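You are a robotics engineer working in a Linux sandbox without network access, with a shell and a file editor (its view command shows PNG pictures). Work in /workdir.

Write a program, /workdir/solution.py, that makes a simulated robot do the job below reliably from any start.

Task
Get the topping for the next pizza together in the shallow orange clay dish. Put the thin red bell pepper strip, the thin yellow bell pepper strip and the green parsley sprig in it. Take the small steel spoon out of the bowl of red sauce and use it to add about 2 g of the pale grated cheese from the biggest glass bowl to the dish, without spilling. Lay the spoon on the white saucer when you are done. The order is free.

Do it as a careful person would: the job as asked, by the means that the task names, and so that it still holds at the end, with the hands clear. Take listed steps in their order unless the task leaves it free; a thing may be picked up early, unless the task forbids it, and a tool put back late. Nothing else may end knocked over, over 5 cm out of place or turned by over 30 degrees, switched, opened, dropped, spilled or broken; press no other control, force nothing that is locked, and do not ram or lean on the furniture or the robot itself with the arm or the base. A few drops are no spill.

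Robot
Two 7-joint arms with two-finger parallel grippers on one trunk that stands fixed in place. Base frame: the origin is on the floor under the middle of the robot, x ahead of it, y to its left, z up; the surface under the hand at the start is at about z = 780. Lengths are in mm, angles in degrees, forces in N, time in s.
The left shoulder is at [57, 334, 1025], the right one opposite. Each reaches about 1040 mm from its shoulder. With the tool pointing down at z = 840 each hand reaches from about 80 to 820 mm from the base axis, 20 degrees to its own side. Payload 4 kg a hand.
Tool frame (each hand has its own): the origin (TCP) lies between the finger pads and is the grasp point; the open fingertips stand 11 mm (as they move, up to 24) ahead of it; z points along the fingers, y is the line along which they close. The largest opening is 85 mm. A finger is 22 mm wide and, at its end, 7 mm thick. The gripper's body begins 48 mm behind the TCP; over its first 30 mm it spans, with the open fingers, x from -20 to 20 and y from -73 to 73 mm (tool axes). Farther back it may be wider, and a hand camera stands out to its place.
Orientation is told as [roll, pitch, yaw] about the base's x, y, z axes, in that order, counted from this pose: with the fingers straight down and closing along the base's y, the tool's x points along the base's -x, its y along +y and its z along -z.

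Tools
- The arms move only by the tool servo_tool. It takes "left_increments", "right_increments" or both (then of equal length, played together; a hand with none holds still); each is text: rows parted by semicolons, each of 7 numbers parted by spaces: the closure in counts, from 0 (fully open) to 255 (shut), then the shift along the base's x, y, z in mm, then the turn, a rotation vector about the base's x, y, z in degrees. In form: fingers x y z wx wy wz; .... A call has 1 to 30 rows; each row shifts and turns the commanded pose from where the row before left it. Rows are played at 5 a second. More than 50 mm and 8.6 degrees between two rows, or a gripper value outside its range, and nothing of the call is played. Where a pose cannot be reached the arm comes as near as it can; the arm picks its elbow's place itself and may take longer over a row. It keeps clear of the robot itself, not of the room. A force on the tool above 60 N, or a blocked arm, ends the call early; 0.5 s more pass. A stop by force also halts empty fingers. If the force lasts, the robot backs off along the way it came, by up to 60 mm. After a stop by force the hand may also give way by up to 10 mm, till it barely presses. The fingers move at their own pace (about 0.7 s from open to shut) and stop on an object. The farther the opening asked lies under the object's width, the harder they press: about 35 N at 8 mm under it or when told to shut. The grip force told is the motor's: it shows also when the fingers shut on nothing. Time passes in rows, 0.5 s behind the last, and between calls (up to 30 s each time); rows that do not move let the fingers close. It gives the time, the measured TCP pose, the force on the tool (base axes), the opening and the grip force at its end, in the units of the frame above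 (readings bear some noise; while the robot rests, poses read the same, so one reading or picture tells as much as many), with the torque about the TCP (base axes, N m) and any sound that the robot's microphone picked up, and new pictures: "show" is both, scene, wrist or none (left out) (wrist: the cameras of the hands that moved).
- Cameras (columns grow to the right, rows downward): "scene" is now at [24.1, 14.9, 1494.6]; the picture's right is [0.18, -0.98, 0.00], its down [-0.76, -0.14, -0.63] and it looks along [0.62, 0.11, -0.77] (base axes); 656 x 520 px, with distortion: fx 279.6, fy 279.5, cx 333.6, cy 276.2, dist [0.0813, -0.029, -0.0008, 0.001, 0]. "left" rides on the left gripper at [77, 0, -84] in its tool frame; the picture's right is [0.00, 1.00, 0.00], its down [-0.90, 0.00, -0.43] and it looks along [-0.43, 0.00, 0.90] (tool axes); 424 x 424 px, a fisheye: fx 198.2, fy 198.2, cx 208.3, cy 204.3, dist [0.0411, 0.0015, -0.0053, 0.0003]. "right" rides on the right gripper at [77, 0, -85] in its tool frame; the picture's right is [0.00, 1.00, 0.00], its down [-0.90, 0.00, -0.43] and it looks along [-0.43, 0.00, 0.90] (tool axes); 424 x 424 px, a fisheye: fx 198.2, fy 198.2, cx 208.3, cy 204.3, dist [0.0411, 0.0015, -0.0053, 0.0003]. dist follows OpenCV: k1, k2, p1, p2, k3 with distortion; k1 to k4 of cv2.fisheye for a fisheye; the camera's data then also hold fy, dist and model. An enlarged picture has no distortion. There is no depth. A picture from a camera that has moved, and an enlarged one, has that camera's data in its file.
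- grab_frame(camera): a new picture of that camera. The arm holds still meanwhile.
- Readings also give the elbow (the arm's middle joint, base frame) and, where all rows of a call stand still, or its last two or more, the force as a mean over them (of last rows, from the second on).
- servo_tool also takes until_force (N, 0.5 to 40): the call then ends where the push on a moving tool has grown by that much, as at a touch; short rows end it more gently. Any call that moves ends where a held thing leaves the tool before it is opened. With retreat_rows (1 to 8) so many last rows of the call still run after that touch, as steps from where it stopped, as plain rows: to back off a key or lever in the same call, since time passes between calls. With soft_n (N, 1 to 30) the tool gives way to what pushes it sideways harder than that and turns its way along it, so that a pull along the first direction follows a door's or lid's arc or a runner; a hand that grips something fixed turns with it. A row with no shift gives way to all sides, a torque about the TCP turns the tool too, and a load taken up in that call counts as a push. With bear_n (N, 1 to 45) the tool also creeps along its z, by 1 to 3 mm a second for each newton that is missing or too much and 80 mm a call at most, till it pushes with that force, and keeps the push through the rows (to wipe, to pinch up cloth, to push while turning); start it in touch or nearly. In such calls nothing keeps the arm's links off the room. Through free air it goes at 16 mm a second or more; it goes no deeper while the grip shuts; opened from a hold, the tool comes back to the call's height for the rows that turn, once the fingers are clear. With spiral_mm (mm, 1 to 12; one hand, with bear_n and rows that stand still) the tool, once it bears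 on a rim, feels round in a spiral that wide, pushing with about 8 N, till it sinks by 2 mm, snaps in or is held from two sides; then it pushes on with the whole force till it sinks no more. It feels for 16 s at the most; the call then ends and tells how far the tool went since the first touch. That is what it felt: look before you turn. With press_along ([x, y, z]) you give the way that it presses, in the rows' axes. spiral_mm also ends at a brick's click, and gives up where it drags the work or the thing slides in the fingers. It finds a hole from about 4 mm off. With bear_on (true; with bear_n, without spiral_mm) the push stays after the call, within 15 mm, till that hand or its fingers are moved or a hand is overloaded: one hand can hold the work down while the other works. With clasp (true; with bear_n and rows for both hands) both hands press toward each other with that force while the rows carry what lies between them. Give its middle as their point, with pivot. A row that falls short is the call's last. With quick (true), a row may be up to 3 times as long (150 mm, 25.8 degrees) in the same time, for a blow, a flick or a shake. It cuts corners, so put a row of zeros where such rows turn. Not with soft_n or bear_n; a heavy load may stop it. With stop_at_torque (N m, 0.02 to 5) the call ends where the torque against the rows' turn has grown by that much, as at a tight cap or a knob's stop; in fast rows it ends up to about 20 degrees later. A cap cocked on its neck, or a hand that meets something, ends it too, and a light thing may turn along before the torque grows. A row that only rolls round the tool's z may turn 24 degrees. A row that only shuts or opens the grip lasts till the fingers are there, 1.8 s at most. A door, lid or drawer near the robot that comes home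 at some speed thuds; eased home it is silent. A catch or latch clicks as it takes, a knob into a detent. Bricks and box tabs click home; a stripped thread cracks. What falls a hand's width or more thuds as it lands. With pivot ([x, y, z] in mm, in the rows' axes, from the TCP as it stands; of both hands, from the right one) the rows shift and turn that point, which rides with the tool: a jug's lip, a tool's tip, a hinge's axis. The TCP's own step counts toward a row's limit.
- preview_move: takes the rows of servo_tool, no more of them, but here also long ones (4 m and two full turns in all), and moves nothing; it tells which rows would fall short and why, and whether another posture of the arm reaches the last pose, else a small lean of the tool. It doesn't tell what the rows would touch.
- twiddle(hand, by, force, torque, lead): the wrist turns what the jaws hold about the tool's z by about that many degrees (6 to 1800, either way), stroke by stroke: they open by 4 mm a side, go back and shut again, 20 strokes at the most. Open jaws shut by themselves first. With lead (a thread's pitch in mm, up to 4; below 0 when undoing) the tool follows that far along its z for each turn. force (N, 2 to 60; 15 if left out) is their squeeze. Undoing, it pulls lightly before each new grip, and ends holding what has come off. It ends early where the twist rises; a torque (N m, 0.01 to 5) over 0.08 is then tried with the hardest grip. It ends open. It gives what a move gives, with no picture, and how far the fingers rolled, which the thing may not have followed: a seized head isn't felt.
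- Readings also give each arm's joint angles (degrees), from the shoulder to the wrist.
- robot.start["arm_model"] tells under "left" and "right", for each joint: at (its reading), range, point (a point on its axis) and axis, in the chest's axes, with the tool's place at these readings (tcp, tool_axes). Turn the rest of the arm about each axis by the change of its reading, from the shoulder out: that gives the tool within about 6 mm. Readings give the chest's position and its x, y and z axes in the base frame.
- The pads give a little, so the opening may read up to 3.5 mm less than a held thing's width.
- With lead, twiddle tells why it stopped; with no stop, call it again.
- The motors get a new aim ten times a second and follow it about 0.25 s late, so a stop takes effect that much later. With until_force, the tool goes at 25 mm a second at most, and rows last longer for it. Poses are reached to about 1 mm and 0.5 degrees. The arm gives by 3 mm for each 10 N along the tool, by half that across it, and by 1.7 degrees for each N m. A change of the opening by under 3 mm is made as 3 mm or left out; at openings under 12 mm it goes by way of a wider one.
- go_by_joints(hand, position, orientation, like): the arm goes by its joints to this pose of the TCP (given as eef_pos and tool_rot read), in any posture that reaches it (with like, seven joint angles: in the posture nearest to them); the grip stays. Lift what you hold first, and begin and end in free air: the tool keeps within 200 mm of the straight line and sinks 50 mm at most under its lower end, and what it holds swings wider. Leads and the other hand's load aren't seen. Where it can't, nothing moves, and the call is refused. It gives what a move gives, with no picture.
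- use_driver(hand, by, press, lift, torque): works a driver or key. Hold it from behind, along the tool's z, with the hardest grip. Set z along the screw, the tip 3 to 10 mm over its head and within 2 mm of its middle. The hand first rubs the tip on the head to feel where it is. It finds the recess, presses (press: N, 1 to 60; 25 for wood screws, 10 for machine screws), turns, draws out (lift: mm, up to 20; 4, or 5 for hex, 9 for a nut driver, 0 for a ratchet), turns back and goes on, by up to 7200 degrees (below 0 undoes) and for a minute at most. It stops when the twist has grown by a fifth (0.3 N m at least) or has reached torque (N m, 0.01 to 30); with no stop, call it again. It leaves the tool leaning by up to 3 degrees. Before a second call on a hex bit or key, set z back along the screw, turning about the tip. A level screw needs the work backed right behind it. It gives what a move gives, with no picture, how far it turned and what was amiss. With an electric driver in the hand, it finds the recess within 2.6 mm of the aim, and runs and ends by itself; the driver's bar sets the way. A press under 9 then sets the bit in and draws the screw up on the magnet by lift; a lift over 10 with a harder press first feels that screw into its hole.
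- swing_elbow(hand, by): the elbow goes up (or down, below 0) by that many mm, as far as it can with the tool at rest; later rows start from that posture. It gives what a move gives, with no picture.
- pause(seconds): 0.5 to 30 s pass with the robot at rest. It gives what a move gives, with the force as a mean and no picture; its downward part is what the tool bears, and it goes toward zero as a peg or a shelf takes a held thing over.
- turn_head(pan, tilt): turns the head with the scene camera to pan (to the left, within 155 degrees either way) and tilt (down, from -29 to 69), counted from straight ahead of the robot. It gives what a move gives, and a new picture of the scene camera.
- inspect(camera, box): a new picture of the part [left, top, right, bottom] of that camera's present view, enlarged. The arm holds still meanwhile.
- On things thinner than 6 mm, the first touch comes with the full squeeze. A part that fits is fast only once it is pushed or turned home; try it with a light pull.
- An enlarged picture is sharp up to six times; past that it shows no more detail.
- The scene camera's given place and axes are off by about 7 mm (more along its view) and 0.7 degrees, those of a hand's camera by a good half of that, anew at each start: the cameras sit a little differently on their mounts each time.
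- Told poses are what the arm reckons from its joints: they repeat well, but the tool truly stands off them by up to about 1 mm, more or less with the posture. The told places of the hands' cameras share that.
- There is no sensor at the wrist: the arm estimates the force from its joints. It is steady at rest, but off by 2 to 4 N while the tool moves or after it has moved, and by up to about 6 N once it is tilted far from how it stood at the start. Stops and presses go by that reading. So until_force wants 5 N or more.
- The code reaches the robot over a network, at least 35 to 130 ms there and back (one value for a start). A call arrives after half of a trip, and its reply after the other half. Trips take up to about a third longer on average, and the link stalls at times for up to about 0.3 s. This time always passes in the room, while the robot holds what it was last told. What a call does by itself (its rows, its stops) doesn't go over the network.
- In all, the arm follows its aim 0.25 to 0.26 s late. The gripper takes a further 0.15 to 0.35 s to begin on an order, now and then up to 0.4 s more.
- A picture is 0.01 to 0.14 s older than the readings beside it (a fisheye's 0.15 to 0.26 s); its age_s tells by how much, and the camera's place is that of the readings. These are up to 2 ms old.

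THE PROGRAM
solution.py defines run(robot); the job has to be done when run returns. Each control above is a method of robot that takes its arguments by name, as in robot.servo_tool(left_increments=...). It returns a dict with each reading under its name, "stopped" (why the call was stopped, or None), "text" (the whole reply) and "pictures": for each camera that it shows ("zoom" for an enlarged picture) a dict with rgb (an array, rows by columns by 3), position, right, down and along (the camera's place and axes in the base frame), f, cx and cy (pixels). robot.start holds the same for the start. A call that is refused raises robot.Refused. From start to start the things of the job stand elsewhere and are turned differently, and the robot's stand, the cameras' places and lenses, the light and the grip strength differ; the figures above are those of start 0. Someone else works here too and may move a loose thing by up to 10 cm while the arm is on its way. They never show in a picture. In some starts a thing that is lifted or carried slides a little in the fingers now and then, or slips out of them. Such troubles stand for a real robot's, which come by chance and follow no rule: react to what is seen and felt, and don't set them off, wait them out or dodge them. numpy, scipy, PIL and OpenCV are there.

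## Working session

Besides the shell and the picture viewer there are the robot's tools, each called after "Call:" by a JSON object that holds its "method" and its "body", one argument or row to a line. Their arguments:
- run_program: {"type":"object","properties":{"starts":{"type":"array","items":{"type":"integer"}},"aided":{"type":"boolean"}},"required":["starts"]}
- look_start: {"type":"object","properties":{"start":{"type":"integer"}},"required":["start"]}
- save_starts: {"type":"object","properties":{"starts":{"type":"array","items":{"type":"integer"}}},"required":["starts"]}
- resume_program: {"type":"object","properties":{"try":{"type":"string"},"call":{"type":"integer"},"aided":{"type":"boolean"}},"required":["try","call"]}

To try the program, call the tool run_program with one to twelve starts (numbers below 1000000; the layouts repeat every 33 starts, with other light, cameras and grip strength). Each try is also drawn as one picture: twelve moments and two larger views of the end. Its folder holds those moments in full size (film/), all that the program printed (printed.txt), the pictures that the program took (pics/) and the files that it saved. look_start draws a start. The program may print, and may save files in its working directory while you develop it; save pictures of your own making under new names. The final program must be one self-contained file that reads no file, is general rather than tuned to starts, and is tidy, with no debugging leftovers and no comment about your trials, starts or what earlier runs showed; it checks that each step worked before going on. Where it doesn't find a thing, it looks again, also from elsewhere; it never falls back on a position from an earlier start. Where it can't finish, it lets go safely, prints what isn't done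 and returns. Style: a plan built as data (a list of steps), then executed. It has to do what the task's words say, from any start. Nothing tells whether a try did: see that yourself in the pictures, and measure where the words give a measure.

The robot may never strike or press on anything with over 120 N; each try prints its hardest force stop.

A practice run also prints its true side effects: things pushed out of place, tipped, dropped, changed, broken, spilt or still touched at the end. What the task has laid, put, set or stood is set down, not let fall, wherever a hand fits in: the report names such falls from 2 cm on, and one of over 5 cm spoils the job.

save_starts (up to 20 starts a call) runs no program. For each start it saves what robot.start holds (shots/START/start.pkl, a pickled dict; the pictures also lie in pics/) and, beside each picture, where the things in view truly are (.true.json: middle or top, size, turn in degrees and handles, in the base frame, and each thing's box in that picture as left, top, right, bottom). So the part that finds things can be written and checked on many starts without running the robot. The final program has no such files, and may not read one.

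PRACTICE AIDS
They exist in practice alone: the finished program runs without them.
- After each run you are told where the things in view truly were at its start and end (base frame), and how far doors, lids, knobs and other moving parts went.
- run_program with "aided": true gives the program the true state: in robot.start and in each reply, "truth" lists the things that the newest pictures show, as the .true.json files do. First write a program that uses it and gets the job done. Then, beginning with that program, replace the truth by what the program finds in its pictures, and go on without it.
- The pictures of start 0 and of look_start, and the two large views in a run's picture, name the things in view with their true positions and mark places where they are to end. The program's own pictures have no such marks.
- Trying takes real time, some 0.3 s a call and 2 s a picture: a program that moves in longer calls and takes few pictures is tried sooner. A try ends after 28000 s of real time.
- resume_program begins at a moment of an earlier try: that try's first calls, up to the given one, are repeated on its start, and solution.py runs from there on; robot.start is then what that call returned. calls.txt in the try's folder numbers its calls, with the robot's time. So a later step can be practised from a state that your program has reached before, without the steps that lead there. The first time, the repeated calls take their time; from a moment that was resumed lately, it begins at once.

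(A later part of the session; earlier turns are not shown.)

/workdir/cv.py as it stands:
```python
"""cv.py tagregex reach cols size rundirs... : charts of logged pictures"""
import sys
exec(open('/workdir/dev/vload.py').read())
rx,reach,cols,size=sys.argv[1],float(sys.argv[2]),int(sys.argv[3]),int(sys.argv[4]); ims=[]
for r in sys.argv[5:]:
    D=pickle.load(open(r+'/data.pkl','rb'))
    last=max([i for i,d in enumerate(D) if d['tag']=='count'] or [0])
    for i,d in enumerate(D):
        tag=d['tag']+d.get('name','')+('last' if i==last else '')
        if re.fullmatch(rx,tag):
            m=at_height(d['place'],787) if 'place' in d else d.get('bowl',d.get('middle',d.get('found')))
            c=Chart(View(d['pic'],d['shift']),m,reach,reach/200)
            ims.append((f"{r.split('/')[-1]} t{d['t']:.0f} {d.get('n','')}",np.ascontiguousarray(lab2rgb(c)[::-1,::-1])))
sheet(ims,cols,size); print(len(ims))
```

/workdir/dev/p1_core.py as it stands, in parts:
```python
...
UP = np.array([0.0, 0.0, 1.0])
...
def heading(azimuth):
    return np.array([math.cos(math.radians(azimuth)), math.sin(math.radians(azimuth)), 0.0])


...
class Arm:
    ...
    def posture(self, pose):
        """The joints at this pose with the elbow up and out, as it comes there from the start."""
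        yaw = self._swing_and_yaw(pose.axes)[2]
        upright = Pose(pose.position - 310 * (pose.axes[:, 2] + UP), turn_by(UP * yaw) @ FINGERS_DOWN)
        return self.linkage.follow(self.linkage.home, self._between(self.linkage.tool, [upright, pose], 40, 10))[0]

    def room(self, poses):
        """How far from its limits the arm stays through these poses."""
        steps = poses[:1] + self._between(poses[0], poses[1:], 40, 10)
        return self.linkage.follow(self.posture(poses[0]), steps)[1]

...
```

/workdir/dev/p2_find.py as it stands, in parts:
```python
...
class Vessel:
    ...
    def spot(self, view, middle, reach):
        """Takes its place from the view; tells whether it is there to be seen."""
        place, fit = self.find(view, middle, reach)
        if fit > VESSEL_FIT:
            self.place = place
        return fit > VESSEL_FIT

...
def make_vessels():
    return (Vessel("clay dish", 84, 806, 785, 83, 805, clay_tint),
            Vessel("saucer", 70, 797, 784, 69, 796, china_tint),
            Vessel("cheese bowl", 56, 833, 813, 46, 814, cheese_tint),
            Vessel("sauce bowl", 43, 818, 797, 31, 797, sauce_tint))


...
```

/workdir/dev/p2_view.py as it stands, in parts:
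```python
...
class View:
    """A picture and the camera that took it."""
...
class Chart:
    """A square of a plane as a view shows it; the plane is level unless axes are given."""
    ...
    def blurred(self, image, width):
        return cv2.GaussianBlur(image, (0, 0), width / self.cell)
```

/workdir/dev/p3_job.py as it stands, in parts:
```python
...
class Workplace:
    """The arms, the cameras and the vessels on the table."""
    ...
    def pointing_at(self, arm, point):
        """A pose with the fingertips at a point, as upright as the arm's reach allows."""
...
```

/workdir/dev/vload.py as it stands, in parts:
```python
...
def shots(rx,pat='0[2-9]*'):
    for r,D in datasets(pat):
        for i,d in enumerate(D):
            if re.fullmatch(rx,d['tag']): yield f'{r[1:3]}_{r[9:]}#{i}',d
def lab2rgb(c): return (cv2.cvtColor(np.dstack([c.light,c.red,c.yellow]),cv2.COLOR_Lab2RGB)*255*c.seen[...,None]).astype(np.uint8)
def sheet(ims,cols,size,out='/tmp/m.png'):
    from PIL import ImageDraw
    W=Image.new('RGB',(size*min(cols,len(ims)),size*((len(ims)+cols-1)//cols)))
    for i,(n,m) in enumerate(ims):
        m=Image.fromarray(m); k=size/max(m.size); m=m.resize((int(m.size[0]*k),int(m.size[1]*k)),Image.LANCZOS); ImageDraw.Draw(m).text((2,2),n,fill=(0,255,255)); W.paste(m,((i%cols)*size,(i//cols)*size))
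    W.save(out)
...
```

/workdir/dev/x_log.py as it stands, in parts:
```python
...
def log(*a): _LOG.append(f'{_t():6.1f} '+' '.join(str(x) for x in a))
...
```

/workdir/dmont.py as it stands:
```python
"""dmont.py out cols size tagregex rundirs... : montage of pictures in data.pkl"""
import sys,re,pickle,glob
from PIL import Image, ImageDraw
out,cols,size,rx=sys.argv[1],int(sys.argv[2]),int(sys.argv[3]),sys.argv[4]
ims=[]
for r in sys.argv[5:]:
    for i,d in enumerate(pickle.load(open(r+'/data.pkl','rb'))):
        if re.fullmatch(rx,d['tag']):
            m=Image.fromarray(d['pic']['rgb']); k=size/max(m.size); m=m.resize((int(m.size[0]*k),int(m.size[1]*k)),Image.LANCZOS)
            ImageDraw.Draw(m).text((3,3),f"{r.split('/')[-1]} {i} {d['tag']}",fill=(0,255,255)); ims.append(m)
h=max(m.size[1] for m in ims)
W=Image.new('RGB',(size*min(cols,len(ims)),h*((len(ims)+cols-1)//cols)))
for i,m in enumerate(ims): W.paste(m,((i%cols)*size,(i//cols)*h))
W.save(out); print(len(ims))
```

Call:
{"method": "run_program", "body": {
  "starts": [2,3,4,6,9,10],
  "aided": true
}}

```text
start 2: the program ran to its end; ended at 246 s after 172 calls; force stops 0; side effects: none; picture: runs/026_start2/film.png
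truly, at the start (base frame, mm): bell pepper strip middle [546.0, 175.0, 782.0], turned -69.0 degrees; clay dish middle [576.0, -133.0, 793.0], turned 1.0 degrees; bell pepper strip middle [368.0, -265.0, 782.0], turned 72.0 degrees; parsley sprig middle [390.0, -73.0, 784.0], turned 133.0 degrees; small spoon middle [518.0, -324.0, 806.0], turned 126.0 degrees; grated cheese bowl middle [604.0, 85.0, 807.0], turned -84.0 degrees; saucer top [548.0, 376.0, 784.0], turned 111.0 degrees; pizza sauce bowl middle [530.0, -340.0, 799.0], turned 90.0 degrees; sweetcorn bowl middle [705.0, -306.0, 799.0], turned -90.0 degrees; diced tomato bowl middle [721.0, -228.0, 799.0], turned -90.0 degrees; saucer middle [548.0, 376.0, 788.0], turned 111.0 degrees
truly, at the end (base frame, mm): bell pepper strip middle [578.0, -84.0, 792.0], turned -49.0 degrees; clay dish middle [576.0, -133.0, 793.0], turned 1.0 degrees; bell pepper strip middle [600.0, -138.0, 789.0], turned 176.0 degrees; parsley sprig middle [563.0, -153.0, 788.0], turned -136.0 degrees; small spoon middle [535.0, 379.0, 790.0], turned 159.0 degrees; grated cheese bowl middle [604.0, 85.0, 807.0], turned -84.0 degrees; saucer top [548.0, 376.0, 784.0], turned 111.0 degrees; saucer middle [548.0, 376.0, 788.0], turned 111.0 degrees; pizza sauce bowl middle [530.0, -340.0, 799.0], turned 90.0 degrees; bread slice middle [776.0, -476.0, 813.0]; sweetcorn bowl middle [705.0, -306.0, 799.0], turned -90.0 degrees
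Setback in 'put the yellow pepper strip in the dish': the left arm was stopped in row 13 (left hand): the held thing left the tool; the commanded pose is now the measured one
The topping is in the dish and the spoon on the saucer.
time 246.0 counts [0, 6, 16] loads [6, 11]

start 3: the program ran to its end; ended at 271 s after 200 calls; force stops 0; side effects: none; picture: runs/026_start3/film.png
truly, at the start (base frame, mm): bell pepper strip middle [384.0, -79.0, 782.0], turned -46.0 degrees; clay dish middle [540.0, -140.0, 793.0], turned -90.0 degrees; bell pepper strip middle [390.0, -300.0, 782.0], turned -91.0 degrees; parsley sprig middle [409.0, -398.0, 784.0], turned 177.0 degrees; small spoon middle [468.0, -324.0, 806.0], turned 126.0 degrees; grated cheese bowl middle [462.0, 107.0, 807.0], turned -136.0 degrees; saucer top [502.0, 292.0, 784.0], turned -155.0 degrees; pizza sauce bowl middle [480.0, -340.0, 799.0], turned 90.0 degrees; sweetcorn bowl middle [655.0, -306.0, 799.0], turned -90.0 degrees; diced tomato bowl middle [671.0, -228.0, 799.0], turned -90.0 degrees; saucer middle [502.0, 292.0, 788.0], turned -155.0 degrees; bread slice middle [726.0, -476.0, 813.0]; olive bowl middle [778.0, -255.0, 803.0], turned -90.0 degrees; chilli flake bowl middle [723.0, 18.0, 795.0], turned -90.0 degrees; bread slice middle [744.0, -458.0, 800.0]; serving board middle [764.0, -444.0, 788.0], turned -61.0 degrees
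truly, at the end (base frame, mm): bell pepper strip middle [526.0, -117.0, 788.0], turned -158.0 degrees; clay dish middle [540.0, -140.0, 793.0], turned -90.0 degrees; bell pepper strip middle [567.0, -144.0, 788.0], turned -155.0 degrees; parsley sprig middle [530.0, -162.0, 790.0], turned 80.0 degrees; small spoon middle [489.0, 303.0, 791.0], turned 137.0 degrees; grated cheese bowl middle [462.0, 107.0, 807.0], turned -136.0 degrees; saucer top [502.0, 292.0, 784.0], turned -155.0 degrees; pizza sauce bowl middle [480.0, -340.0, 799.0], turned 90.0 degrees; saucer middle [502.0, 292.0, 788.0], turned -155.0 degrees; bread slice middle [726.0, -476.0, 813.0]; sweetcorn bowl middle [655.0, -306.0, 799.0], turned -90.0 degrees; bread slice middle [744.0, -458.0, 800.0]; serving board middle [764.0, -444.0, 788.0], turned -61.0 degrees; pan support middle [803.0, 366.0, 883.0], turned -90.0 degrees
The topping is in the dish and the spoon on the saucer.
time 271.2 counts [0, 9, 12, 18] loads [7, 3, 6]

start 4: the program ran to its end; ended at 13 s after 9 calls; force stops 0; side effects: none; picture: runs/026_start4/film.png
truly, at the start (base frame, mm): clay dish middle [640.0, -140.0, 793.0], turned -90.0 degrees; bell pepper strip middle [440.0, -44.0, 782.0], turned 68.0 degrees; parsley sprig middle [513.0, -439.0, 784.0], turned 106.0 degrees; small spoon middle [568.0, -324.0, 806.0], turned 126.0 degrees; grated cheese bowl middle [579.0, 46.0, 807.0], turned -93.0 degrees; saucer top [535.0, 317.0, 784.0], turned -4.0 degrees; pizza sauce bowl middle [580.0, -340.0, 799.0], turned 90.0 degrees; sweetcorn bowl middle [755.0, -306.0, 799.0], turned -90.0 degrees; saucer middle [535.0, 317.0, 788.0], turned -4.0 degrees; diced tomato bowl middle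 [771.0, -228.0, 799.0], turned -90.0 degrees; bread slice middle [826.0, -476.0, 813.0]; bread slice middle [844.0, -458.0, 800.0]; serving board middle [864.0, -444.0, 788.0], turned -61.0 degrees; olive bowl middle [878.0, -255.0, 803.0], turned -90.0 degrees
truly, at the end (base frame, mm): clay dish middle [640.0, -140.0, 793.0], turned -90.0 degrees; parsley sprig middle [513.0, -439.0, 784.0], turned 106.0 degrees; small spoon middle [568.0, -324.0, 806.0], turned 126.0 degrees; grated cheese bowl middle [579.0, 46.0, 807.0], turned -93.0 degrees; saucer top [535.0, 317.0, 784.0], turned -4.0 degrees; pizza sauce bowl middle [580.0, -340.0, 799.0], turned 90.0 degrees; saucer middle [535.0, 317.0, 788.0], turned -4.0 degrees; sweetcorn bowl middle [755.0, -306.0, 799.0], turned -90.0 degrees
Setback in 'calibrate the right hand's camera': the right arm fell short of its aim
Setback in 'calibrate the right hand's camera': the right arm fell short of its aim
Setback in 'calibrate the right hand's camera': the right arm fell short of its aim
Setback in 'calibrate the right hand's camera': the right arm fell short of its aim
Not done: calibrate the right hand's camera; calibrate the left hand's camera; take the spoon out of the sauce; add about 2 g of cheese to the dish; lay the spoon on the saucer; put the red pepper strip in the dish; put the yellow pepper strip in the dish; put the parsley sprig in the dish
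time 13.2 counts [] loads []

start 6: the program ran to its end; ended at 247 s after 174 calls; force stops 0; side effects: none; picture: runs/026_start6/film.png
truly, at the start (base frame, mm): bell pepper strip middle [412.0, 222.0, 782.0], turned 74.0 degrees; clay dish middle [473.0, -159.0, 793.0], turned 18.0 degrees; bell pepper strip middle [399.0, 124.0, 782.0], turned -156.0 degrees; parsley sprig middle [379.0, -381.0, 784.0], turned 146.0 degrees; small spoon middle [518.0, -324.0, 806.0], turned 126.0 degrees; grated cheese bowl middle [593.0, 35.0, 807.0], turned 43.0 degrees; saucer top [570.0, 236.0, 784.0], turned 135.0 degrees; pizza sauce bowl middle [530.0, -340.0, 799.0], turned 90.0 degrees; saucer middle [570.0, 236.0, 788.0], turned 135.0 degrees; sweetcorn bowl middle [705.0, -306.0, 799.0], turned -90.0 degrees; diced tomato bowl middle [721.0, -228.0, 799.0], turned -90.0 degrees; olive bowl middle [828.0, -255.0, 803.0], turned -90.0 degrees; chilli flake bowl middle [773.0, 18.0, 795.0], turned -90.0 degrees; bread slice middle [776.0, -476.0, 813.0]; pizza seasoning bowl middle [830.0, -85.0, 795.0], turned -90.0 degrees
truly, at the end (base frame, mm): bell pepper strip middle [458.0, -138.0, 787.0], turned 25.0 degrees; clay dish middle [473.0, -159.0, 793.0], turned 18.0 degrees; bell pepper strip middle [487.0, -156.0, 790.0], turned -75.0 degrees; parsley sprig middle [464.0, -181.0, 788.0], turned 89.0 degrees; small spoon middle [558.0, 241.0, 790.0], turned 150.0 degrees; grated cheese bowl middle [593.0, 35.0, 807.0], turned 43.0 degrees; saucer top [570.0, 236.0, 784.0], turned 135.0 degrees; pizza sauce bowl middle [530.0, -340.0, 799.0], turned 89.0 degrees; saucer middle [570.0, 236.0, 788.0], turned 135.0 degrees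; bread slice middle [776.0, -476.0, 813.0]; sweetcorn bowl middle [705.0, -306.0, 799.0], turned -90.0 degrees
The topping is in the dish and the spoon on the saucer.
time 246.9 counts [0, 11, 15] loads [13, 6]

start 9: the program ran to its end; ended at 502 s after 362 calls; force stops 0; side effects: bell pepper strip was let fall 2 cm into its place; bell pepper strip was let fall 3 cm into its place; picture: runs/026_start9/film.png
truly, at the start (base frame, mm): bell pepper strip middle [416.0, 318.0, 782.0], turned 20.0 degrees; clay dish middle [640.0, -40.0, 793.0], turned -90.0 degrees; parsley sprig middle [632.0, 78.0, 784.0], turned 127.0 degrees; small spoon middle [568.0, -224.0, 806.0], turned 126.0 degrees; grated cheese bowl middle [607.0, 231.0, 807.0], turned -141.0 degrees; saucer top [543.0, 392.0, 784.0], turned 3.0 degrees; saucer middle [543.0, 392.0, 788.0], turned 3.0 degrees; pizza sauce bowl middle [580.0, -240.0, 799.0], turned 90.0 degrees; sweetcorn bowl middle [755.0, -206.0, 799.0], turned -90.0 degrees; diced tomato bowl middle [771.0, -128.0, 799.0], turned -90.0 degrees
truly, at the end (base frame, mm): bell pepper strip middle [629.0, -1.0, 788.0], turned 156.0 degrees; clay dish middle [640.0, -40.0, 793.0], turned -90.0 degrees; bell pepper strip middle [640.0, -50.0, 789.0], turned -22.0 degrees; parsley sprig middle [630.0, -63.0, 789.0], turned 176.0 degrees; small spoon middle [530.0, 395.0, 790.0], turned 155.0 degrees; grated cheese bowl middle [607.0, 231.0, 807.0], turned -141.0 degrees; saucer top [543.0, 392.0, 784.0], turned 3.0 degrees; saucer middle [543.0, 392.0, 788.0], turned 3.0 degrees; pizza sauce bowl middle [580.0, -241.0, 799.0], turned 90.0 degrees
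Setback in 'put the red pepper strip in the dish': the right arm was stopped in row 1 (right hand): the held thing left the tool; the commanded pose is now the measured one
Setback in 'put the red pepper strip in the dish': it is not to be seen
Setback in 'put the red pepper strip in the dish': it is not to be seen
Setback in 'put the red pepper strip in the dish': it is not to be seen
Setback in 'put the red pepper strip in the dish': it is not to be seen
Setback in 'put the red pepper strip in the dish': it is not to be seen
Setback in 'put the red pepper strip in the dish': it is not to be seen
Setback in 'put the yellow pepper strip in the dish': the left arm was stopped in row 26 (left hand): the held thing left the tool; the commanded pose is now the measured one
Not done: put the red pepper strip in the dish
time 501.4 counts [0, 12, 12, 20] loads [13, 7, 6]

start 10: the program ran to its end; ended at 444 s after 348 calls; force stops 0; side effects: none; picture: runs/026_start10/film.png
truly, at the start (base frame, mm): clay dish middle [629.0, -159.0, 793.0], turned 176.0 degrees; parsley sprig middle [450.0, -321.0, 784.0], turned 11.0 degrees; small spoon middle [568.0, -324.0, 806.0], turned 126.0 degrees; grated cheese bowl middle [506.0, 66.0, 807.0], turned -157.0 degrees; saucer top [567.0, 344.0, 784.0], turned 161.0 degrees; pizza sauce bowl middle [580.0, -340.0, 799.0], turned 90.0 degrees; sweetcorn bowl middle [755.0, -306.0, 799.0], turned -90.0 degrees; saucer middle [567.0, 344.0, 788.0], turned 161.0 degrees; diced tomato bowl middle [771.0, -228.0, 799.0], turned -90.0 degrees
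truly, at the end (base frame, mm): bell pepper strip middle [627.0, -136.0, 790.0], turned -3.0 degrees; clay dish middle [629.0, -159.0, 793.0], turned 176.0 degrees; bell pepper strip middle [672.0, -158.0, 789.0], turned 165.0 degrees; parsley sprig middle [620.0, -190.0, 792.0], turned 146.0 degrees; small spoon middle [549.0, 352.0, 792.0], turned 147.0 degrees; grated cheese bowl middle [506.0, 66.0, 807.0], turned -157.0 degrees; saucer top [567.0, 344.0, 784.0], turned 161.0 degrees; pizza sauce bowl middle [580.0, -340.0, 799.0], turned 90.0 degrees; saucer middle [567.0, 344.0, 788.0], turned 161.0 degrees
Setback in 'put the red pepper strip in the dish': it does not show in the dish
Setback in 'put the red pepper strip in the dish': it is not to be seen
Setback in 'put the red pepper strip in the dish': it is not to be seen
Setback in 'put the red pepper strip in the dish': it is not to be seen
Setback in 'put the red pepper strip in the dish': it is not to be seen
Setback in 'put the red pepper strip in the dish': it is not to be seen
Setback in 'put the red pepper strip in the dish': it is not to be seen
Not done: put the red pepper strip in the dish
time 444.0 counts [0, 7, 17] loads [9, 10]
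```

```bash
cd /workdir && cat > lg.sh <<'EOF'
#!/bin/bash
# lg.sh run from to : log lines without routine head lines
awk -v a=${2:-0} -v b=${3:-9999} '$1>=a && $1<=b' runs/$1/log.txt | grep -v -E ' V .* head 0\.[6-9]|\[\]$' | sed 's/np.float32//g' | cut -c1-${4:-170}
EOF
chmod +x lg.sh; ./lg.sh 026_start4; ./lg.sh 026_start9 55 240; echo; ./lg.sh 026_start10 125 215; python cv.py "count.*|load" 55 6 320 runs/026_start9 runs/026_start10 runs/026_start6
```

```text
   0.0 == find the vessels
   8.4 == calibrate the right hand's camera
  10.2 SETBACK the right arm fell short of its aim
  11.0 SETBACK the right arm fell short of its aim
  11.7 SETBACK the right arm fell short of its aim
  12.5 SETBACK the right arm fell short of its aim
  13.2 SETBACK the right arm fell short of its aim
  57.9 == add about 2 g of cheese to the dish
  61.6 COUNT 0
  61.6 SCOOP az -45 wanted 8 depth 3.9 w 2.7 slide 2.1 true [1.7, 1.2, -0.5] (134.0, 1)
  64.4 V cheese bowl hand 0.81 err [1.0, -3.0] at [608.0, 228.0]
  75.9 LOAD 13
  91.6 COUNT 12
  91.6 SCOOP az -45 wanted 4 depth -1.0 w 2.7 slide 2.1 true [5.4, 1.5, -1.2] (134.0, 3)
  95.2 V cheese bowl hand 0.8 err [2.0, -4.0] at [609.0, 227.0]
 106.3 LOAD 7
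 115.4 COUNT 12
 115.4 SCOOP az -45 wanted 4 depth -2.1 w 2.7 slide 2.1 true [5.2, 0.7, -1.9] (134.0, 3)
 118.6 V cheese bowl hand 0.79 err [3.0, -6.0] at [610.0, 225.0]
 129.9 LOAD 6
 145.0 COUNT 20
 145.0 == lay the spoon on the saucer
 147.7 V saucer hand 0.95 err [-1.0, 0.0] at [542.0, 392.0]
 155.3 grip left 14 -> 13.9 0.0 z 826.4
 164.2 SPOON SHOWS True
 164.2 == put the red pepper strip in the dish
 165.6 M red pepper strip head [(0.97, [605.8, -149.5], 157, [1.8, 1.5])]
 165.6 M red pepper strip head [(0.97, [605.6, -149.5], 157, [1.6, 1.5])]
 165.6 G right az 157 room 48 clear 5
 171.7 M red pepper strip hand [(0.99, [604.7, -151.3], 157, [0.7, -0.3])]
 171.7 G right az 157 room 48 clear 8
 173.2 M red pepper strip hand [(0.99, [605.0, -151.5], 156, [1.0, -0.5])]
 180.5 grip right 3.5 -> 6.1 8.5 z 804.4
 180.5 WAY [[606, -152, 823], [630, -100, 823], [662, -41, 823]]
 187.2 MOVED bell pepper strip23 [659.0, -42.0, 802.0] [649.0, -46.0, 802.0]
 187.2 V clay dish hand 0.65 err [2.0, 2.0] at [642.0, -38.0]
 188.2 stopped: stopped in row 1 (right hand): the held thing left the tool; the commanded pose is now the measured one
 188.2 SETBACK the right arm was stopped in row 1 (right hand): the held thing left the tool; the commanded pose is now the measured one
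 199.4 M red pepper strip hand [(0.45, [559.5, 386.0], 137, [-80.5, 435.0])]
 199.4 G left az -43 room 48 clear -17
 206.0 M red pepper strip hand [(0.2, [555.9, 386.7], 157, [-84.1, 435.7])]
 229.1 SETBACK it is not to be seen
 236.3 M red pepper strip hand [(0.73, [560.0, 388.0], 128, [-80.0, 437.0])]
 236.3 G left az -52 room 49 clear -17

 127.5 V saucer hand 0.9 err [-1.0, -1.0] at [566.0, 343.0]
 134.3 grip left 14 -> 14.1 0.1 z 824.9
 143.2 SPOON SHOWS True
 143.2 == put the red pepper strip in the dish
 144.4 M red pepper strip head [(0.99, [584.5, -46.1], 158, [-1.5, -2.1])]
 144.4 G right az 158 room 51 clear 12
 149.8 M red pepper strip hand [(1.0, [586.4, -43.5], 157, [0.4, 0.5])]
 149.8 G right az 157 room 51 clear 12
 150.9 M red pepper strip hand [(0.99, [588.0, -42.1], 157, [2.0, 1.9])]
 158.0 grip right 3.5 -> 4.8 35.2 z 804.0
 158.0 WAY [[588, -43, 823], [630, -120, 823], [652, -161, 823]]
 165.1 V clay dish hand 0.63 err [1.0, 0.0] at [630.0, -159.0]
 169.5 grip right 16 -> 16.1 0.0 z 817.7
 175.3 SETBACK it does not show in the dish
 209.2 SETBACK it is not to be seen
 211.5 M red pepper strip head [((0.15), [577.1, 339.0], 168, [-94.9, 497.0])]
 214.8 M red pepper strip hand [(0.22, [571.4, 334.0], 116, [-100.6, 492.0])]
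17
```

View /tmp/m.png

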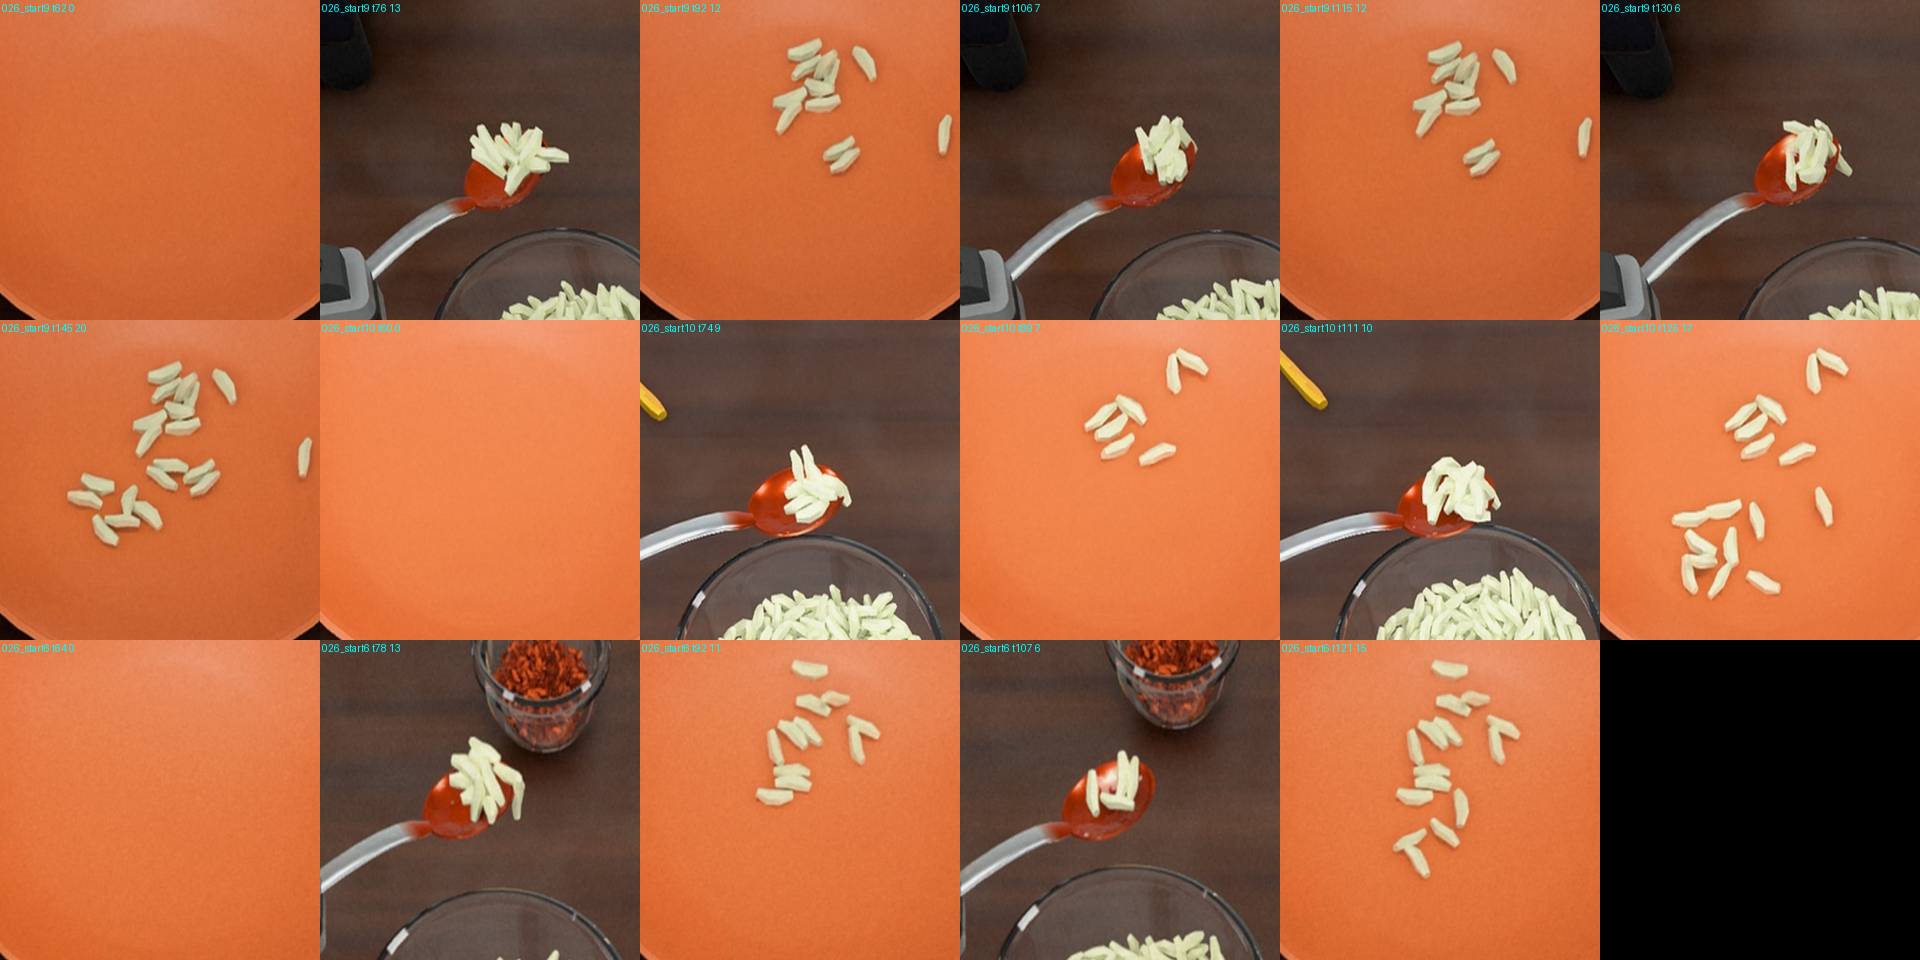

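```bash
cd /workdir && cut -c1-260 runs/026_start4/calls.txt | sed -n 1,12p; grep -h SCOOP runs/02[56]*/log.txt | awk '{print $10,$14,$15,$16}' | sort | tr '\n' ';'; cat > /tmp/t6.py <<'EOF'
exec(open('/workdir/dev/vload.py').read())
ims=[]
for r in sorted(glob.glob('/workdir/runs/02[56]*')):
    D=pickle.load(open(r+'/data.pkl','rb'))
    L=[d for d in D if d['tag']=='morsel' and d['reach']==84]
    if not L: continue
    d=L[-1]; c=Chart(View(d['pic'],d['shift']),d['middle'],70,0.35); t=d['truth']['bell pepper strip23']['centre']
    e=np.linalg.norm(c.points[...,:2]-t[:2],axis=-1); s=0.059*c.red-0.035*c.yellow
    k=(e<12)&(s>np.percentile(s[e<12],85))
    print(r[-10:],'strip',[round(float(np.median(x[k])),1) for x in (c.light,c.red,c.yellow,c.hue,s)],'clay',[round(float(np.median(x)),1) for x in (c.light,c.red,c.yellow,c.hue,s)],round(float(np.percentile(s,95)),2))
    ims.append((r[-10:],np.ascontiguousarray(lab2rgb(c)[::-1,::-1])))
sheet(ims,4,400)
EOF
python /tmp/t6.py
```

```text
1 4.3 s servo_tool
2 7.3 s servo_tool
3 8.4 s turn_head
4 8.5 s grab_frame
5 10.2 s servo_tool
6 11.0 s servo_tool
7 11.7 s servo_tool
8 12.5 s servo_tool
9 13.2 s servo_tool
2.0 [8.8, 0.1, -1.5];2.0 [9.1, -0.2, -1.3];2.3 [4.8, 0.1, -0.7];2.4 [6.0, 0.6, -1.2];2.4 [6.7, 1.9, -1.5];2.5 [7.7, 0.4, -0.9];2.7 [-0.7, 0.4, -0.2];2.7 [-1.0, -0.4, 0.8];2.7 [1.7, 1.2, -0.5];2.7 [5.2, 0.7, -1.9];2.7 [5.4, 1.5, -1.2];2.8 [-0.7, 0.2, 0.2];2.8 [-0.7, 0.4, -0.4];2.8 [-1.4, -2.8, -1.8];2.8 [-1.6, 0.8, -0.3];2.8 [0.1, 0.8, 0.2];2.9 [-0.3, 1.3, -0.4];2.9 [0.3, 1.4, -0.3];2.9 [0.3, 1.6, -0.4];025_start0 strip [57.3, 67.4, 51.0, 37.2, 2.2] clay [64.6, 43.9, 52.5, 49.8, 0.8] 0.89
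025_start1 strip [58.5, 66.6, 48.0, 35.8, 2.2] clay [67.7, 39.4, 48.7, 50.9, 0.6] 0.74
26_start10 strip [57.6, 42.0, 44.8, 46.5, 0.9] clay [64.3, 37.0, 47.2, 51.2, 0.6] 0.69
026_start2 strip [61.1, 46.9, 38.7, 38.5, 1.5] clay [72.5, 25.9, 37.9, 54.5, 0.3] 0.45
026_start3 strip [58.3, 45.4, 46.7, 44.8, 1.0] clay [62.4, 33.9, 44.0, 51.3, 0.5] 0.63
026_start6 strip [52.8, 62.8, 47.2, 36.8, 2.1] clay [60.7, 37.9, 47.1, 50.8, 0.6] 0.72
026_start9 strip [54.0, 45.7, 52.0, 48.5, 0.9] clay [55.2, 36.8, 44.7, 50.3, 0.6] 0.71
```

View /tmp/m.png

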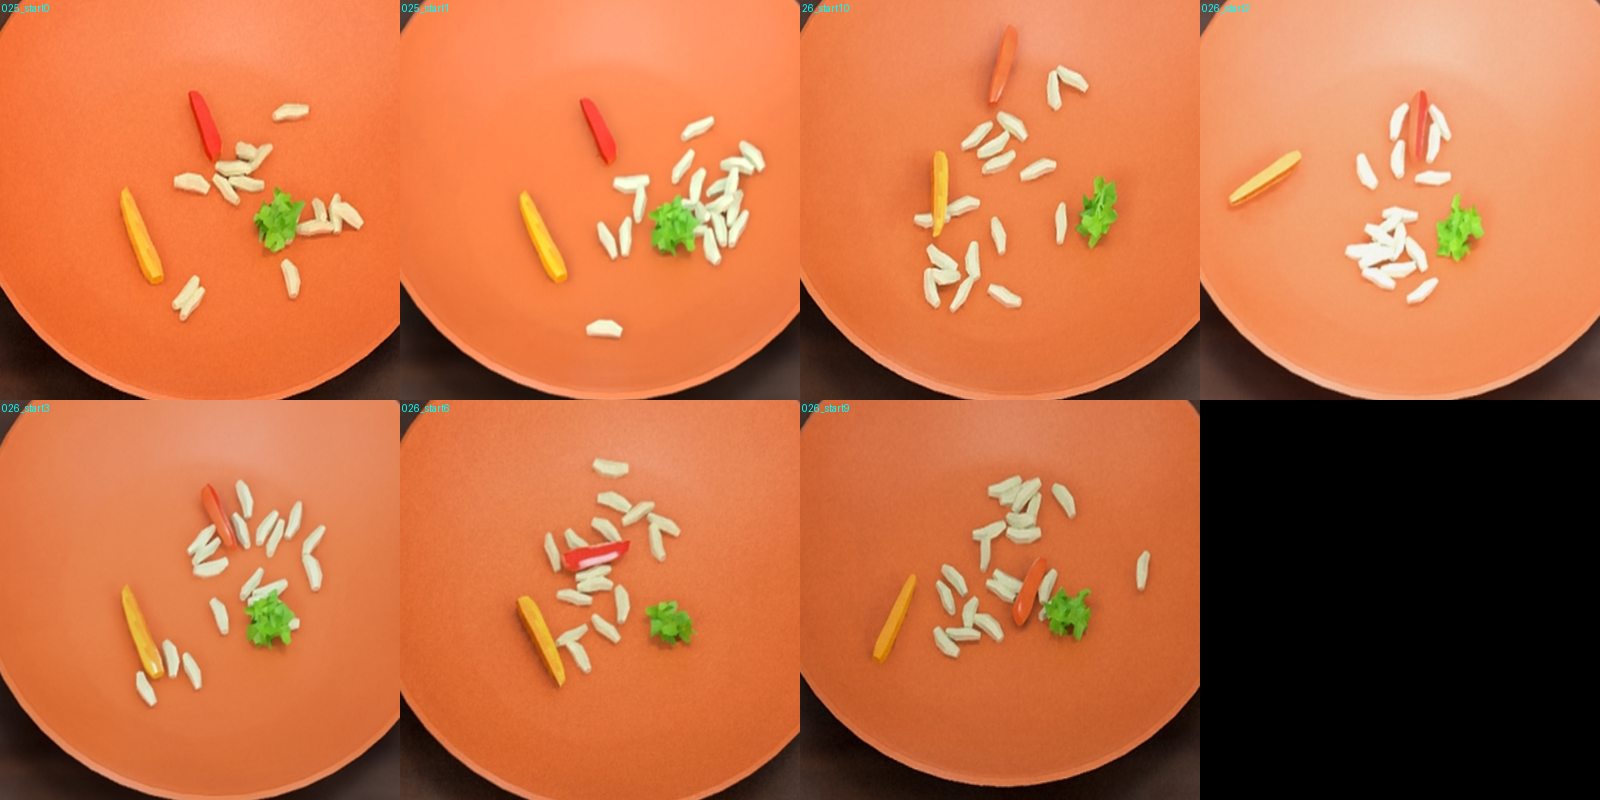

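```bash
cd /workdir && cat > /tmp/t7.py <<'EOF'
exec(open('/workdir/dev/vload.py').read())
def bar(view,mid,w):
    c=Chart(view,mid+2*UP,72,0.5)
    lab=c.blurred(np.dstack([c.light,c.red,c.yellow]),0.4)
    clay=cv2.medianBlur(np.clip(lab*2+20,0,255).astype(np.uint8),61)/2-10
    s=np.clip((lab-clay)@w,-6,12).astype(np.float32); s=s*(np.linalg.norm(c.offsets,axis=-1)<68)
    g=np.moveaxis(np.mgrid[-22:23,-22:23]*0.5,0,-1); best=0
    for az in range(0,180,15):
        k=((np.abs(g@heading(az)[:2])<9)&(np.abs(g@heading(az+90)[:2])<2)).astype(np.float32)
        best=np.maximum(best,cv2.filter2D(s,-1,k/k.sum()))
    return best.max()
for r in sorted(glob.glob('/workdir/runs/02[56]*')):
    D=pickle.load(open(r+'/data.pkl','rb'))
    L=[d for d in D if d['tag']=='morsel' and d['reach']==84]
    if L:
        print(r[-10:],[[round(float(bar(View(d['pic'],d['shift']),d['middle'],w)),1) for d in (L[0],L[1],L[-1])] for w in ([-0.7,1,0],[0,1,-0.5],[-0.5,1,-0.3],[-1,0.5,0])])
for n,d in shots('enddish','02[23]*'):
    v=View(d['pic']); V=make_vessels()[0]; V.spot(v,d['aim'],35); print(n,round(float(bar(v,V.bottom,[-0.7,1,0])),1),end='; ')
EOF
python /tmp/t7.py; cat > /tmp/t8.py <<'EOF'
exec(open('/workdir/dev/vload.py').read()); exec(open('/workdir/dev/p3_job.py').read())
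class R: start=pickle.load(open('/workdir/shots/4/start.pkl','rb'))
W=Workplace(R); a=W.right; print(a.linkage.points[1])
for z in (900,860):
  p=W.pointing_at(a,np.array([640,-140,z*1.0])); print(p.position,a.room([p]),a.posture(p).round())
EOF
python /tmp/t8.py; ls runs/026_start4 runs/026_start4/film
```

```text
025_start0 [[2.4, 12.0, 12.0], [1.0, 12.0, 12.0], [1.8, 12.0, 12.0], [3.4, 12.0, 12.0]]
025_start1 [[7.7, 12.0, 12.0], [5.4, 12.0, 12.0], [6.8, 12.0, 12.0], [6.6, 12.0, 12.0]]
26_start10 [[3.8, 10.5, 10.4], [1.4, 5.1, 5.0], [2.8, 9.2, 9.1], [3.9, 10.7, 10.6]]
026_start2 [[4.6, 11.9, 12.0], [1.7, 11.1, 11.8], [3.2, 11.7, 12.0], [3.5, 11.6, 12.0]]
026_start3 [[4.9, 10.1, 10.0], [2.3, 7.7, 7.8], [3.5, 9.4, 9.4], [3.8, 9.7, 9.7]]
026_start6 [[3.5, 12.0, 10.7], [1.0, 11.9, 11.7], [2.3, 12.0, 11.1], [3.3, 12.0, 11.3]]
026_start9 [[6.6, 11.0, 10.0], [3.0, 6.6, 6.4], [4.6, 8.9, 8.2], [5.0, 7.5, 7.7]]
22_0#34 12.0; 23_2#38 12.0; 23_3#37 12.0; 23_5#34 12.0; 23_7#34 12.0; 23_8#37 12.0; 23_9#45 12.0; [  62.53306 -335.01252 1024.9    ]
[ 627.85006404 -144.10307407  926.35187583] -119.97034561567347 [  65.   59.   90.  105.  -89.   67. -295.]
[ 627.85006404 -144.10307407  886.35187583] -115.8452933928512 [  64.   61.   85.  108.  -94.   63. -291.]
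runs/026_start4:
calls.txt
data.pkl
film
film.png
log.txt
pics
printed.txt
solution.py

runs/026_start4/film:
00_0s.png
01_0s.png
02_7s.png
03_7s.png
04_7s.png
05_8s.png
06_8s.png
07_8s.png
08_8s.png
09_8s.png
10_13s.png
11_13s.png
```

View /workdir/runs/026_start4/film.png

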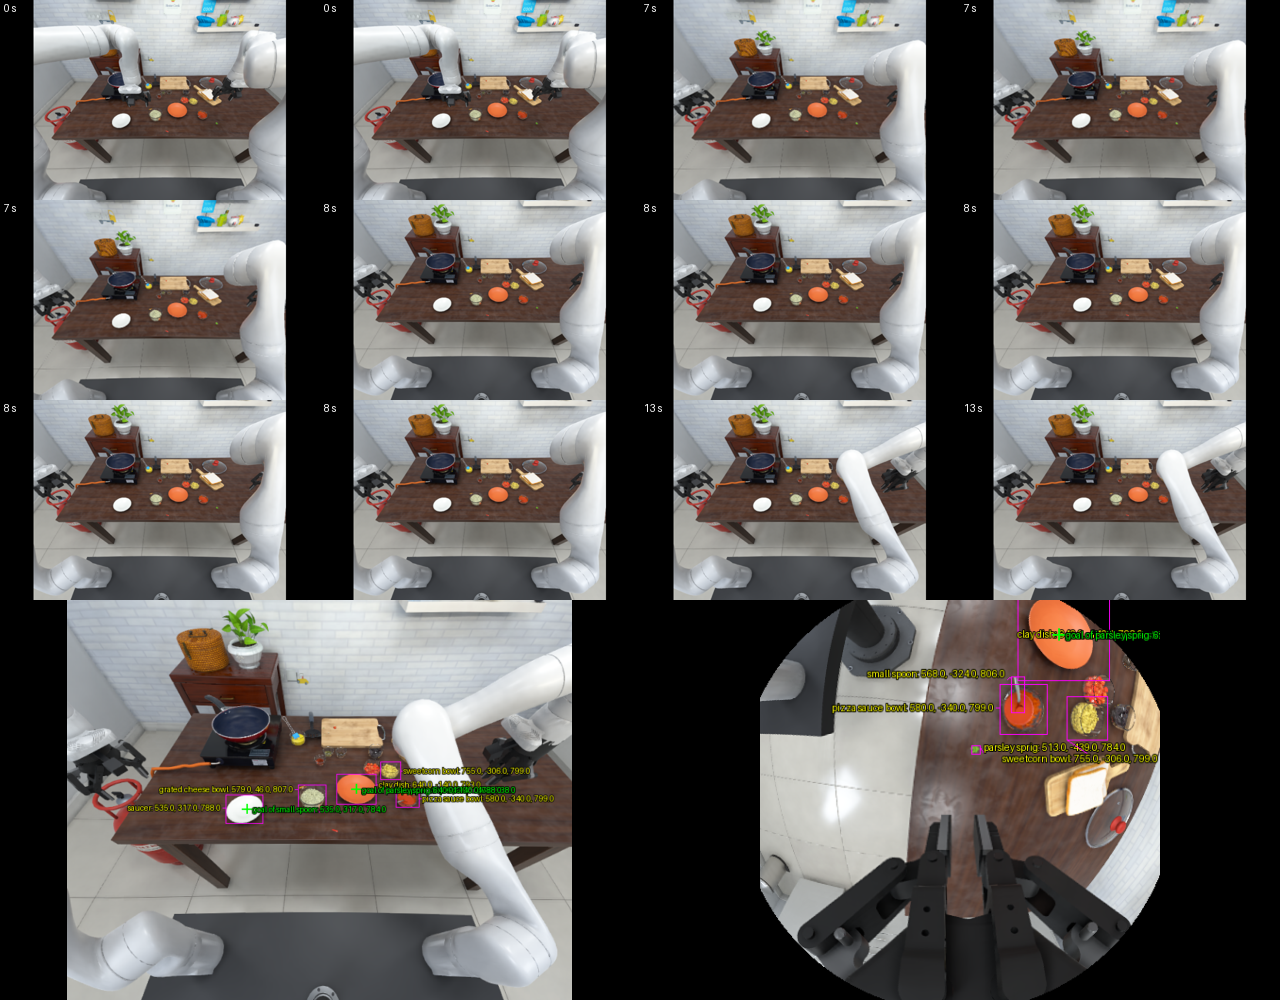

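```bash
cd /workdir && python - <<'EOF'
import pickle,glob,numpy as np
for s in list(range(20))+list(range(33,53)):
    S=pickle.load(open(f'shots/{s}/start.pkl','rb'))
    f=lambda h:' '.join(f'{v:5.0f}' for v in S[h+'_joint angles'])+' @'+' '.join(f'{v:5.0f}' for v in S[h+'_eef_pos'])+' r'+' '.join(f'{v:.0f}' for v in S[h+'_tool_rot'])
    print(f'{s:2d}',f('left'),'|',f('right'))
print(np.round(S['arm_model']['left']['range']).tolist(),np.round(S['arm_model']['right']['range']).tolist())
EOF
```

```text
 0   -33    28   -82    89    28    88   130 @  413   201  1080 r0 0 0 |   -21    33   -62    81    29    83   140 @  501  -213  1038 r0 -0 0
 1     3    22   -37    85    13    77   139 @  443   124  1038 r0 0 0 |   -22    18   -59    83    15    88   143 @  418  -192  1107 r0 0 -0
 2    -1    12   -29    84     6    86   152 @  421   184  1104 r0 -0 0 |   -41    34   -83    84    34    91   140 @  464  -283  1079 r0 0 0
 3    24    20   -28    84    10    78   127 @  374    27  1044 r0 0 0 |   -44    34   -84    85    33    91   141 @  458  -293  1080 r0 -0 -0
 4    -1    22   -43    81    15    83   138 @  442   128  1071 r-0 0 -0 |    29    29    58    82   -24    83  -151 @  523  -380  1038 r0 0 0
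 5     7    19   -30    76     9    87   144 @  442   128  1101 r0 0 0 |   -34    34   -77    83    33    88   139 @  479  -256  1061 r0 0 0
 6    17    22   -22    78     8    81   141 @  451    88  1057 r0 0 -0 |   -25    33   -66    82    30    84   140 @  494  -227  1044 r0 -0 -0
 7    -6    18   -41    86    12    80   144 @  430   162  1066 r0 0 0 |   -13    12   -42    84     8    87   151 @  414  -200  1112 r0 0 0
 8    -3    22   -44    85    15    79   139 @  439   137  1050 r0 0 -0 |   -33    33   -72    86    31    83   140 @  479  -255  1039 r0 -0 0
 9   -40    35   -80    90    34    84   139 @  465   281  1036 r-0 -0 0 |     8    22   -31    85    11    77   141 @  444  -118  1036 r0 -0 0
10    -8    16   -43    80    11    88   146 @  426   171  1112 r0 0 0 |   -31    29   -67    82    27    86   145 @  480  -257  1066 r0 -0 -0
11     8    10   -15    85     2    86   157 @  415   199  1109 r0 0 0 |    -3    31   -39    77    19    79   144 @  518  -164  1020 r0 0 0
12    11    21   -27    78     9    83   142 @  446   110  1075 r-0 -0 0 |   -39    34   -80    84    34    90   140 @  469  -275  1070 r-0 0 -0
13    11    20   -28    74     9    88   143 @  445   112  1103 r0 0 0 |   -43    32   -78    90    32    84   143 @  458  -292  1044 r0 0 0
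14    40    20    -7    86     3    74   133 @  376    16  1025 r0 0 0 |   -52    28   -85    84    28    94   149 @  436  -325  1112 r0 0 -0
15    -4    17   -38    85    10    82   146 @  429   165  1078 r0 0 0 |   -38    32   -74    89    31    82   142 @  468  -276  1035 r0 0 -0
16    -4     9   -27    87     4    85   157 @  409   210  1102 r0 0 -0 |   -24    31   -64    79    28    86   142 @  494  -228  1062 r0 -0 -0
17   130   -42    80    90    42    97   132 @  453   300  1072 r0 0 0 |    -0    20   -40    80    13    84   141 @  440  -135  1081 r0 -0 0
18     9    19   -29    72     9    91   143 @  443   120  1121 r0 -0 -0 |   -30    22   -73    83    21    91   138 @  414  -199  1116 r0 0 0
19    -4    19   -42    85    13    81   142 @  435   149  1065 r0 0 0 |   -42    32   -83    82    32    94   142 @  461  -289  1098 r0 -0 -0
33   -19    24   -47    80    17    83   152 @  488   239  1066 r0 0 0 |   -13    29   -46    81    21    78   145 @  505  -201  1024 r0 0 -0
34    12    24   -30    82    12    78   138 @  450    94  1035 r0 0 -0 |   -45    35   -85    88    35    89   140 @  456  -297  1061 r0 -0 0
35    -7    15   -39    87    10    81   148 @  423   179  1074 r0 0 0 |   -10    17   -47    82    12    86   144 @  427  -170  1099 r0 0 0
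36    41    20    -5    87     2    74   134 @  376    22  1025 r0 0 -0 |    46    24    78    81   -23    93  -151 @  465  -362  1114 r0 0 -0
37     6    18   -31    73     9    91   144 @  440   134  1124 r0 0 0 |    29    25    53    88   -20    77  -155 @  505  -372  1022 r0 -0 0
38     7    18   -30    75     9    89   144 @  441   130  1110 r0 0 0 |   -29    22   -72    86    21    86   138 @  416  -196  1091 r0 -0 0
39     9    19   -26    83     9    80   144 @  442   127  1057 r0 0 0 |   -26    33   -66    83    30    83   140 @  493  -229  1039 r0 -0 -0
40    -6    16   -39    86    10    82   147 @  426   173  1077 r0 -0 -0 |   -19    18   -56    88    15    82   143 @  421  -186  1075 r0 0 -0
41    -4    22   -26    82    10    79   158 @  496   223  1047 r0 0 0 |   -30    33   -69    86    31    82   140 @  486  -244  1028 r0 -0 -0
42    31    26    54    87   -21    77  -156 @  509   360  1021 r0 -0 0 |   -18    23   -62    85    20    84   136 @  429  -168  1076 r0 0 0
43     6    20   -32    82    11    80   142 @  442   125  1060 r0 0 0 |   -26    18   -64    86    17    86   142 @  416  -198  1095 r0 -0 0
44   -37    24   -85    83    24    94   135 @  406   216  1127 r0 0 0 |     7    19   -30    76    10    88   143 @  442  -127  1104 r0 0 0
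45     7    15   -25    79     6    87   149 @  434   152  1104 r0 0 0 |   -36    33   -73    89    32    82   141 @  473  -269  1033 r0 -0 -0
46     9    19   -26    82     8    81   144 @  442   129  1066 r0 0 0 |   -32    21   -73    85    20    88   140 @  411  -206  1104 r0 0 -0
47    10    23   -31    81    12    80   139 @  449   100  1048 r0 0 0 |    24    19    52    93   -15    76  -149 @  458  -429  1032 r0 -0 0
48     7    20   -31    79    10    84   142 @  444   123  1081 r0 0 0 |   -16    15   -50    84    12    86   147 @  419  -190  1100 r0 -0 0
49    -3    16   -37    82    10    85   147 @  429   165  1094 r0 0 0 |    -1    20   -40    81    12    83   142 @  438  -139  1078 r0 0 0
50   -44    34   -86    83    34    94   141 @  456   296  1093 r0 0 0 |   -17    18   -55    84    15    86   143 @  423  -179  1097 r0 0 0
51   -17    22   -61    81    19    88   137 @  430   163  1096 r0 0 0 |   -38    19   -76    86    18    89   143 @  402  -223  1112 r0 0 0
52    10    18   -26    77     8    87   146 @  440   131  1100 r0 0 -0 |   -43    33   -81    86    32    88   142 @  460  -289  1067 r0 -0 0
[[-175.0, 175.0], [-126.0, 126.0], [-175.0, 175.0], [2.0, 145.0], [-175.0, 175.0], [-117.0, 117.0], [-175.0, 175.0]] [[-175.0, 175.0], [-126.0, 126.0], [-175.0, 175.0], [2.0, 145.0], [-175.0, 175.0], [-117.0, 117.0], [-175.0, 175.0]]
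```

```bash
cd /workdir && for r in runs/02[56]*; do echo $r $(grep -E 'SCOOP|grip left 0|LOAD|left 14' $r/log.txt | awk '{if($2=="SCOOP")print "|"$1,"d"$8,"w"$10,$14; else if($2=="LOAD") print "L"$3; else print "G"$4"@"$1"="$6}'); done; python dmont.py /tmp/m.png 7 270 'inhand' runs/022_start0 runs/023_start*
```

```text
runs/025_start0 G0@53.9=2.8 |64.0 d3.9 w2.8 [-0.7, L5 |94.9 d5.0 w2.8 [-1.6, L2 |125.1 d6.5 w2.8 [-0.7, L5 |154.9 d4.3 w2.8 [0.1, L3 G14@195.3=14.0 G14@295.7=16.0
runs/025_start1 G0@50.0=2.7 |59.5 d3.9 w2.7 [-1.0, L4 |86.4 d5.3 w2.7 [-0.7, L4 |112.7 d6.7 w2.3 [4.8, G0@125.3=2.7 L11 G14@155.3=14.0
runs/026_start10 G0@50.6=2.9 |60.5 d3.9 w2.4 [6.0, L9 |89.4 d3.6 w2.0 [9.1, G0@103.5=2.9 L10 G14@134.3=14.1
runs/026_start2 G0@53.3=2.9 |63.5 d3.9 w2.9 [-0.3, L6 |92.0 d4.6 w2.4 [6.7, L11 G14@129.8=14.1 G14@227.3=16.0
runs/026_start3 G0@52.3=2.8 |61.8 d3.9 w2.5 [7.7, L7 |92.3 d3.5 w2.0 [8.8, G0@104.4=2.8 L3 |126.0 d2.5 w2.8 [-1.4, L6 G14@165.2=14.0
runs/026_start4
runs/026_start6 G0@54.3=2.9 |63.8 d3.9 w2.9 [0.3, L13 |92.4 d-0.2 w2.9 [0.3, L6 G14@131.6=14.0
runs/026_start9 G0@51.8=2.7 |61.6 d3.9 w2.7 [1.7, L13 |91.6 d-1.0 w2.7 [5.4, L7 |115.4 d-2.1 w2.7 [5.2, L6 G14@155.3=13.9 G14@484.9=15.3
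14
```

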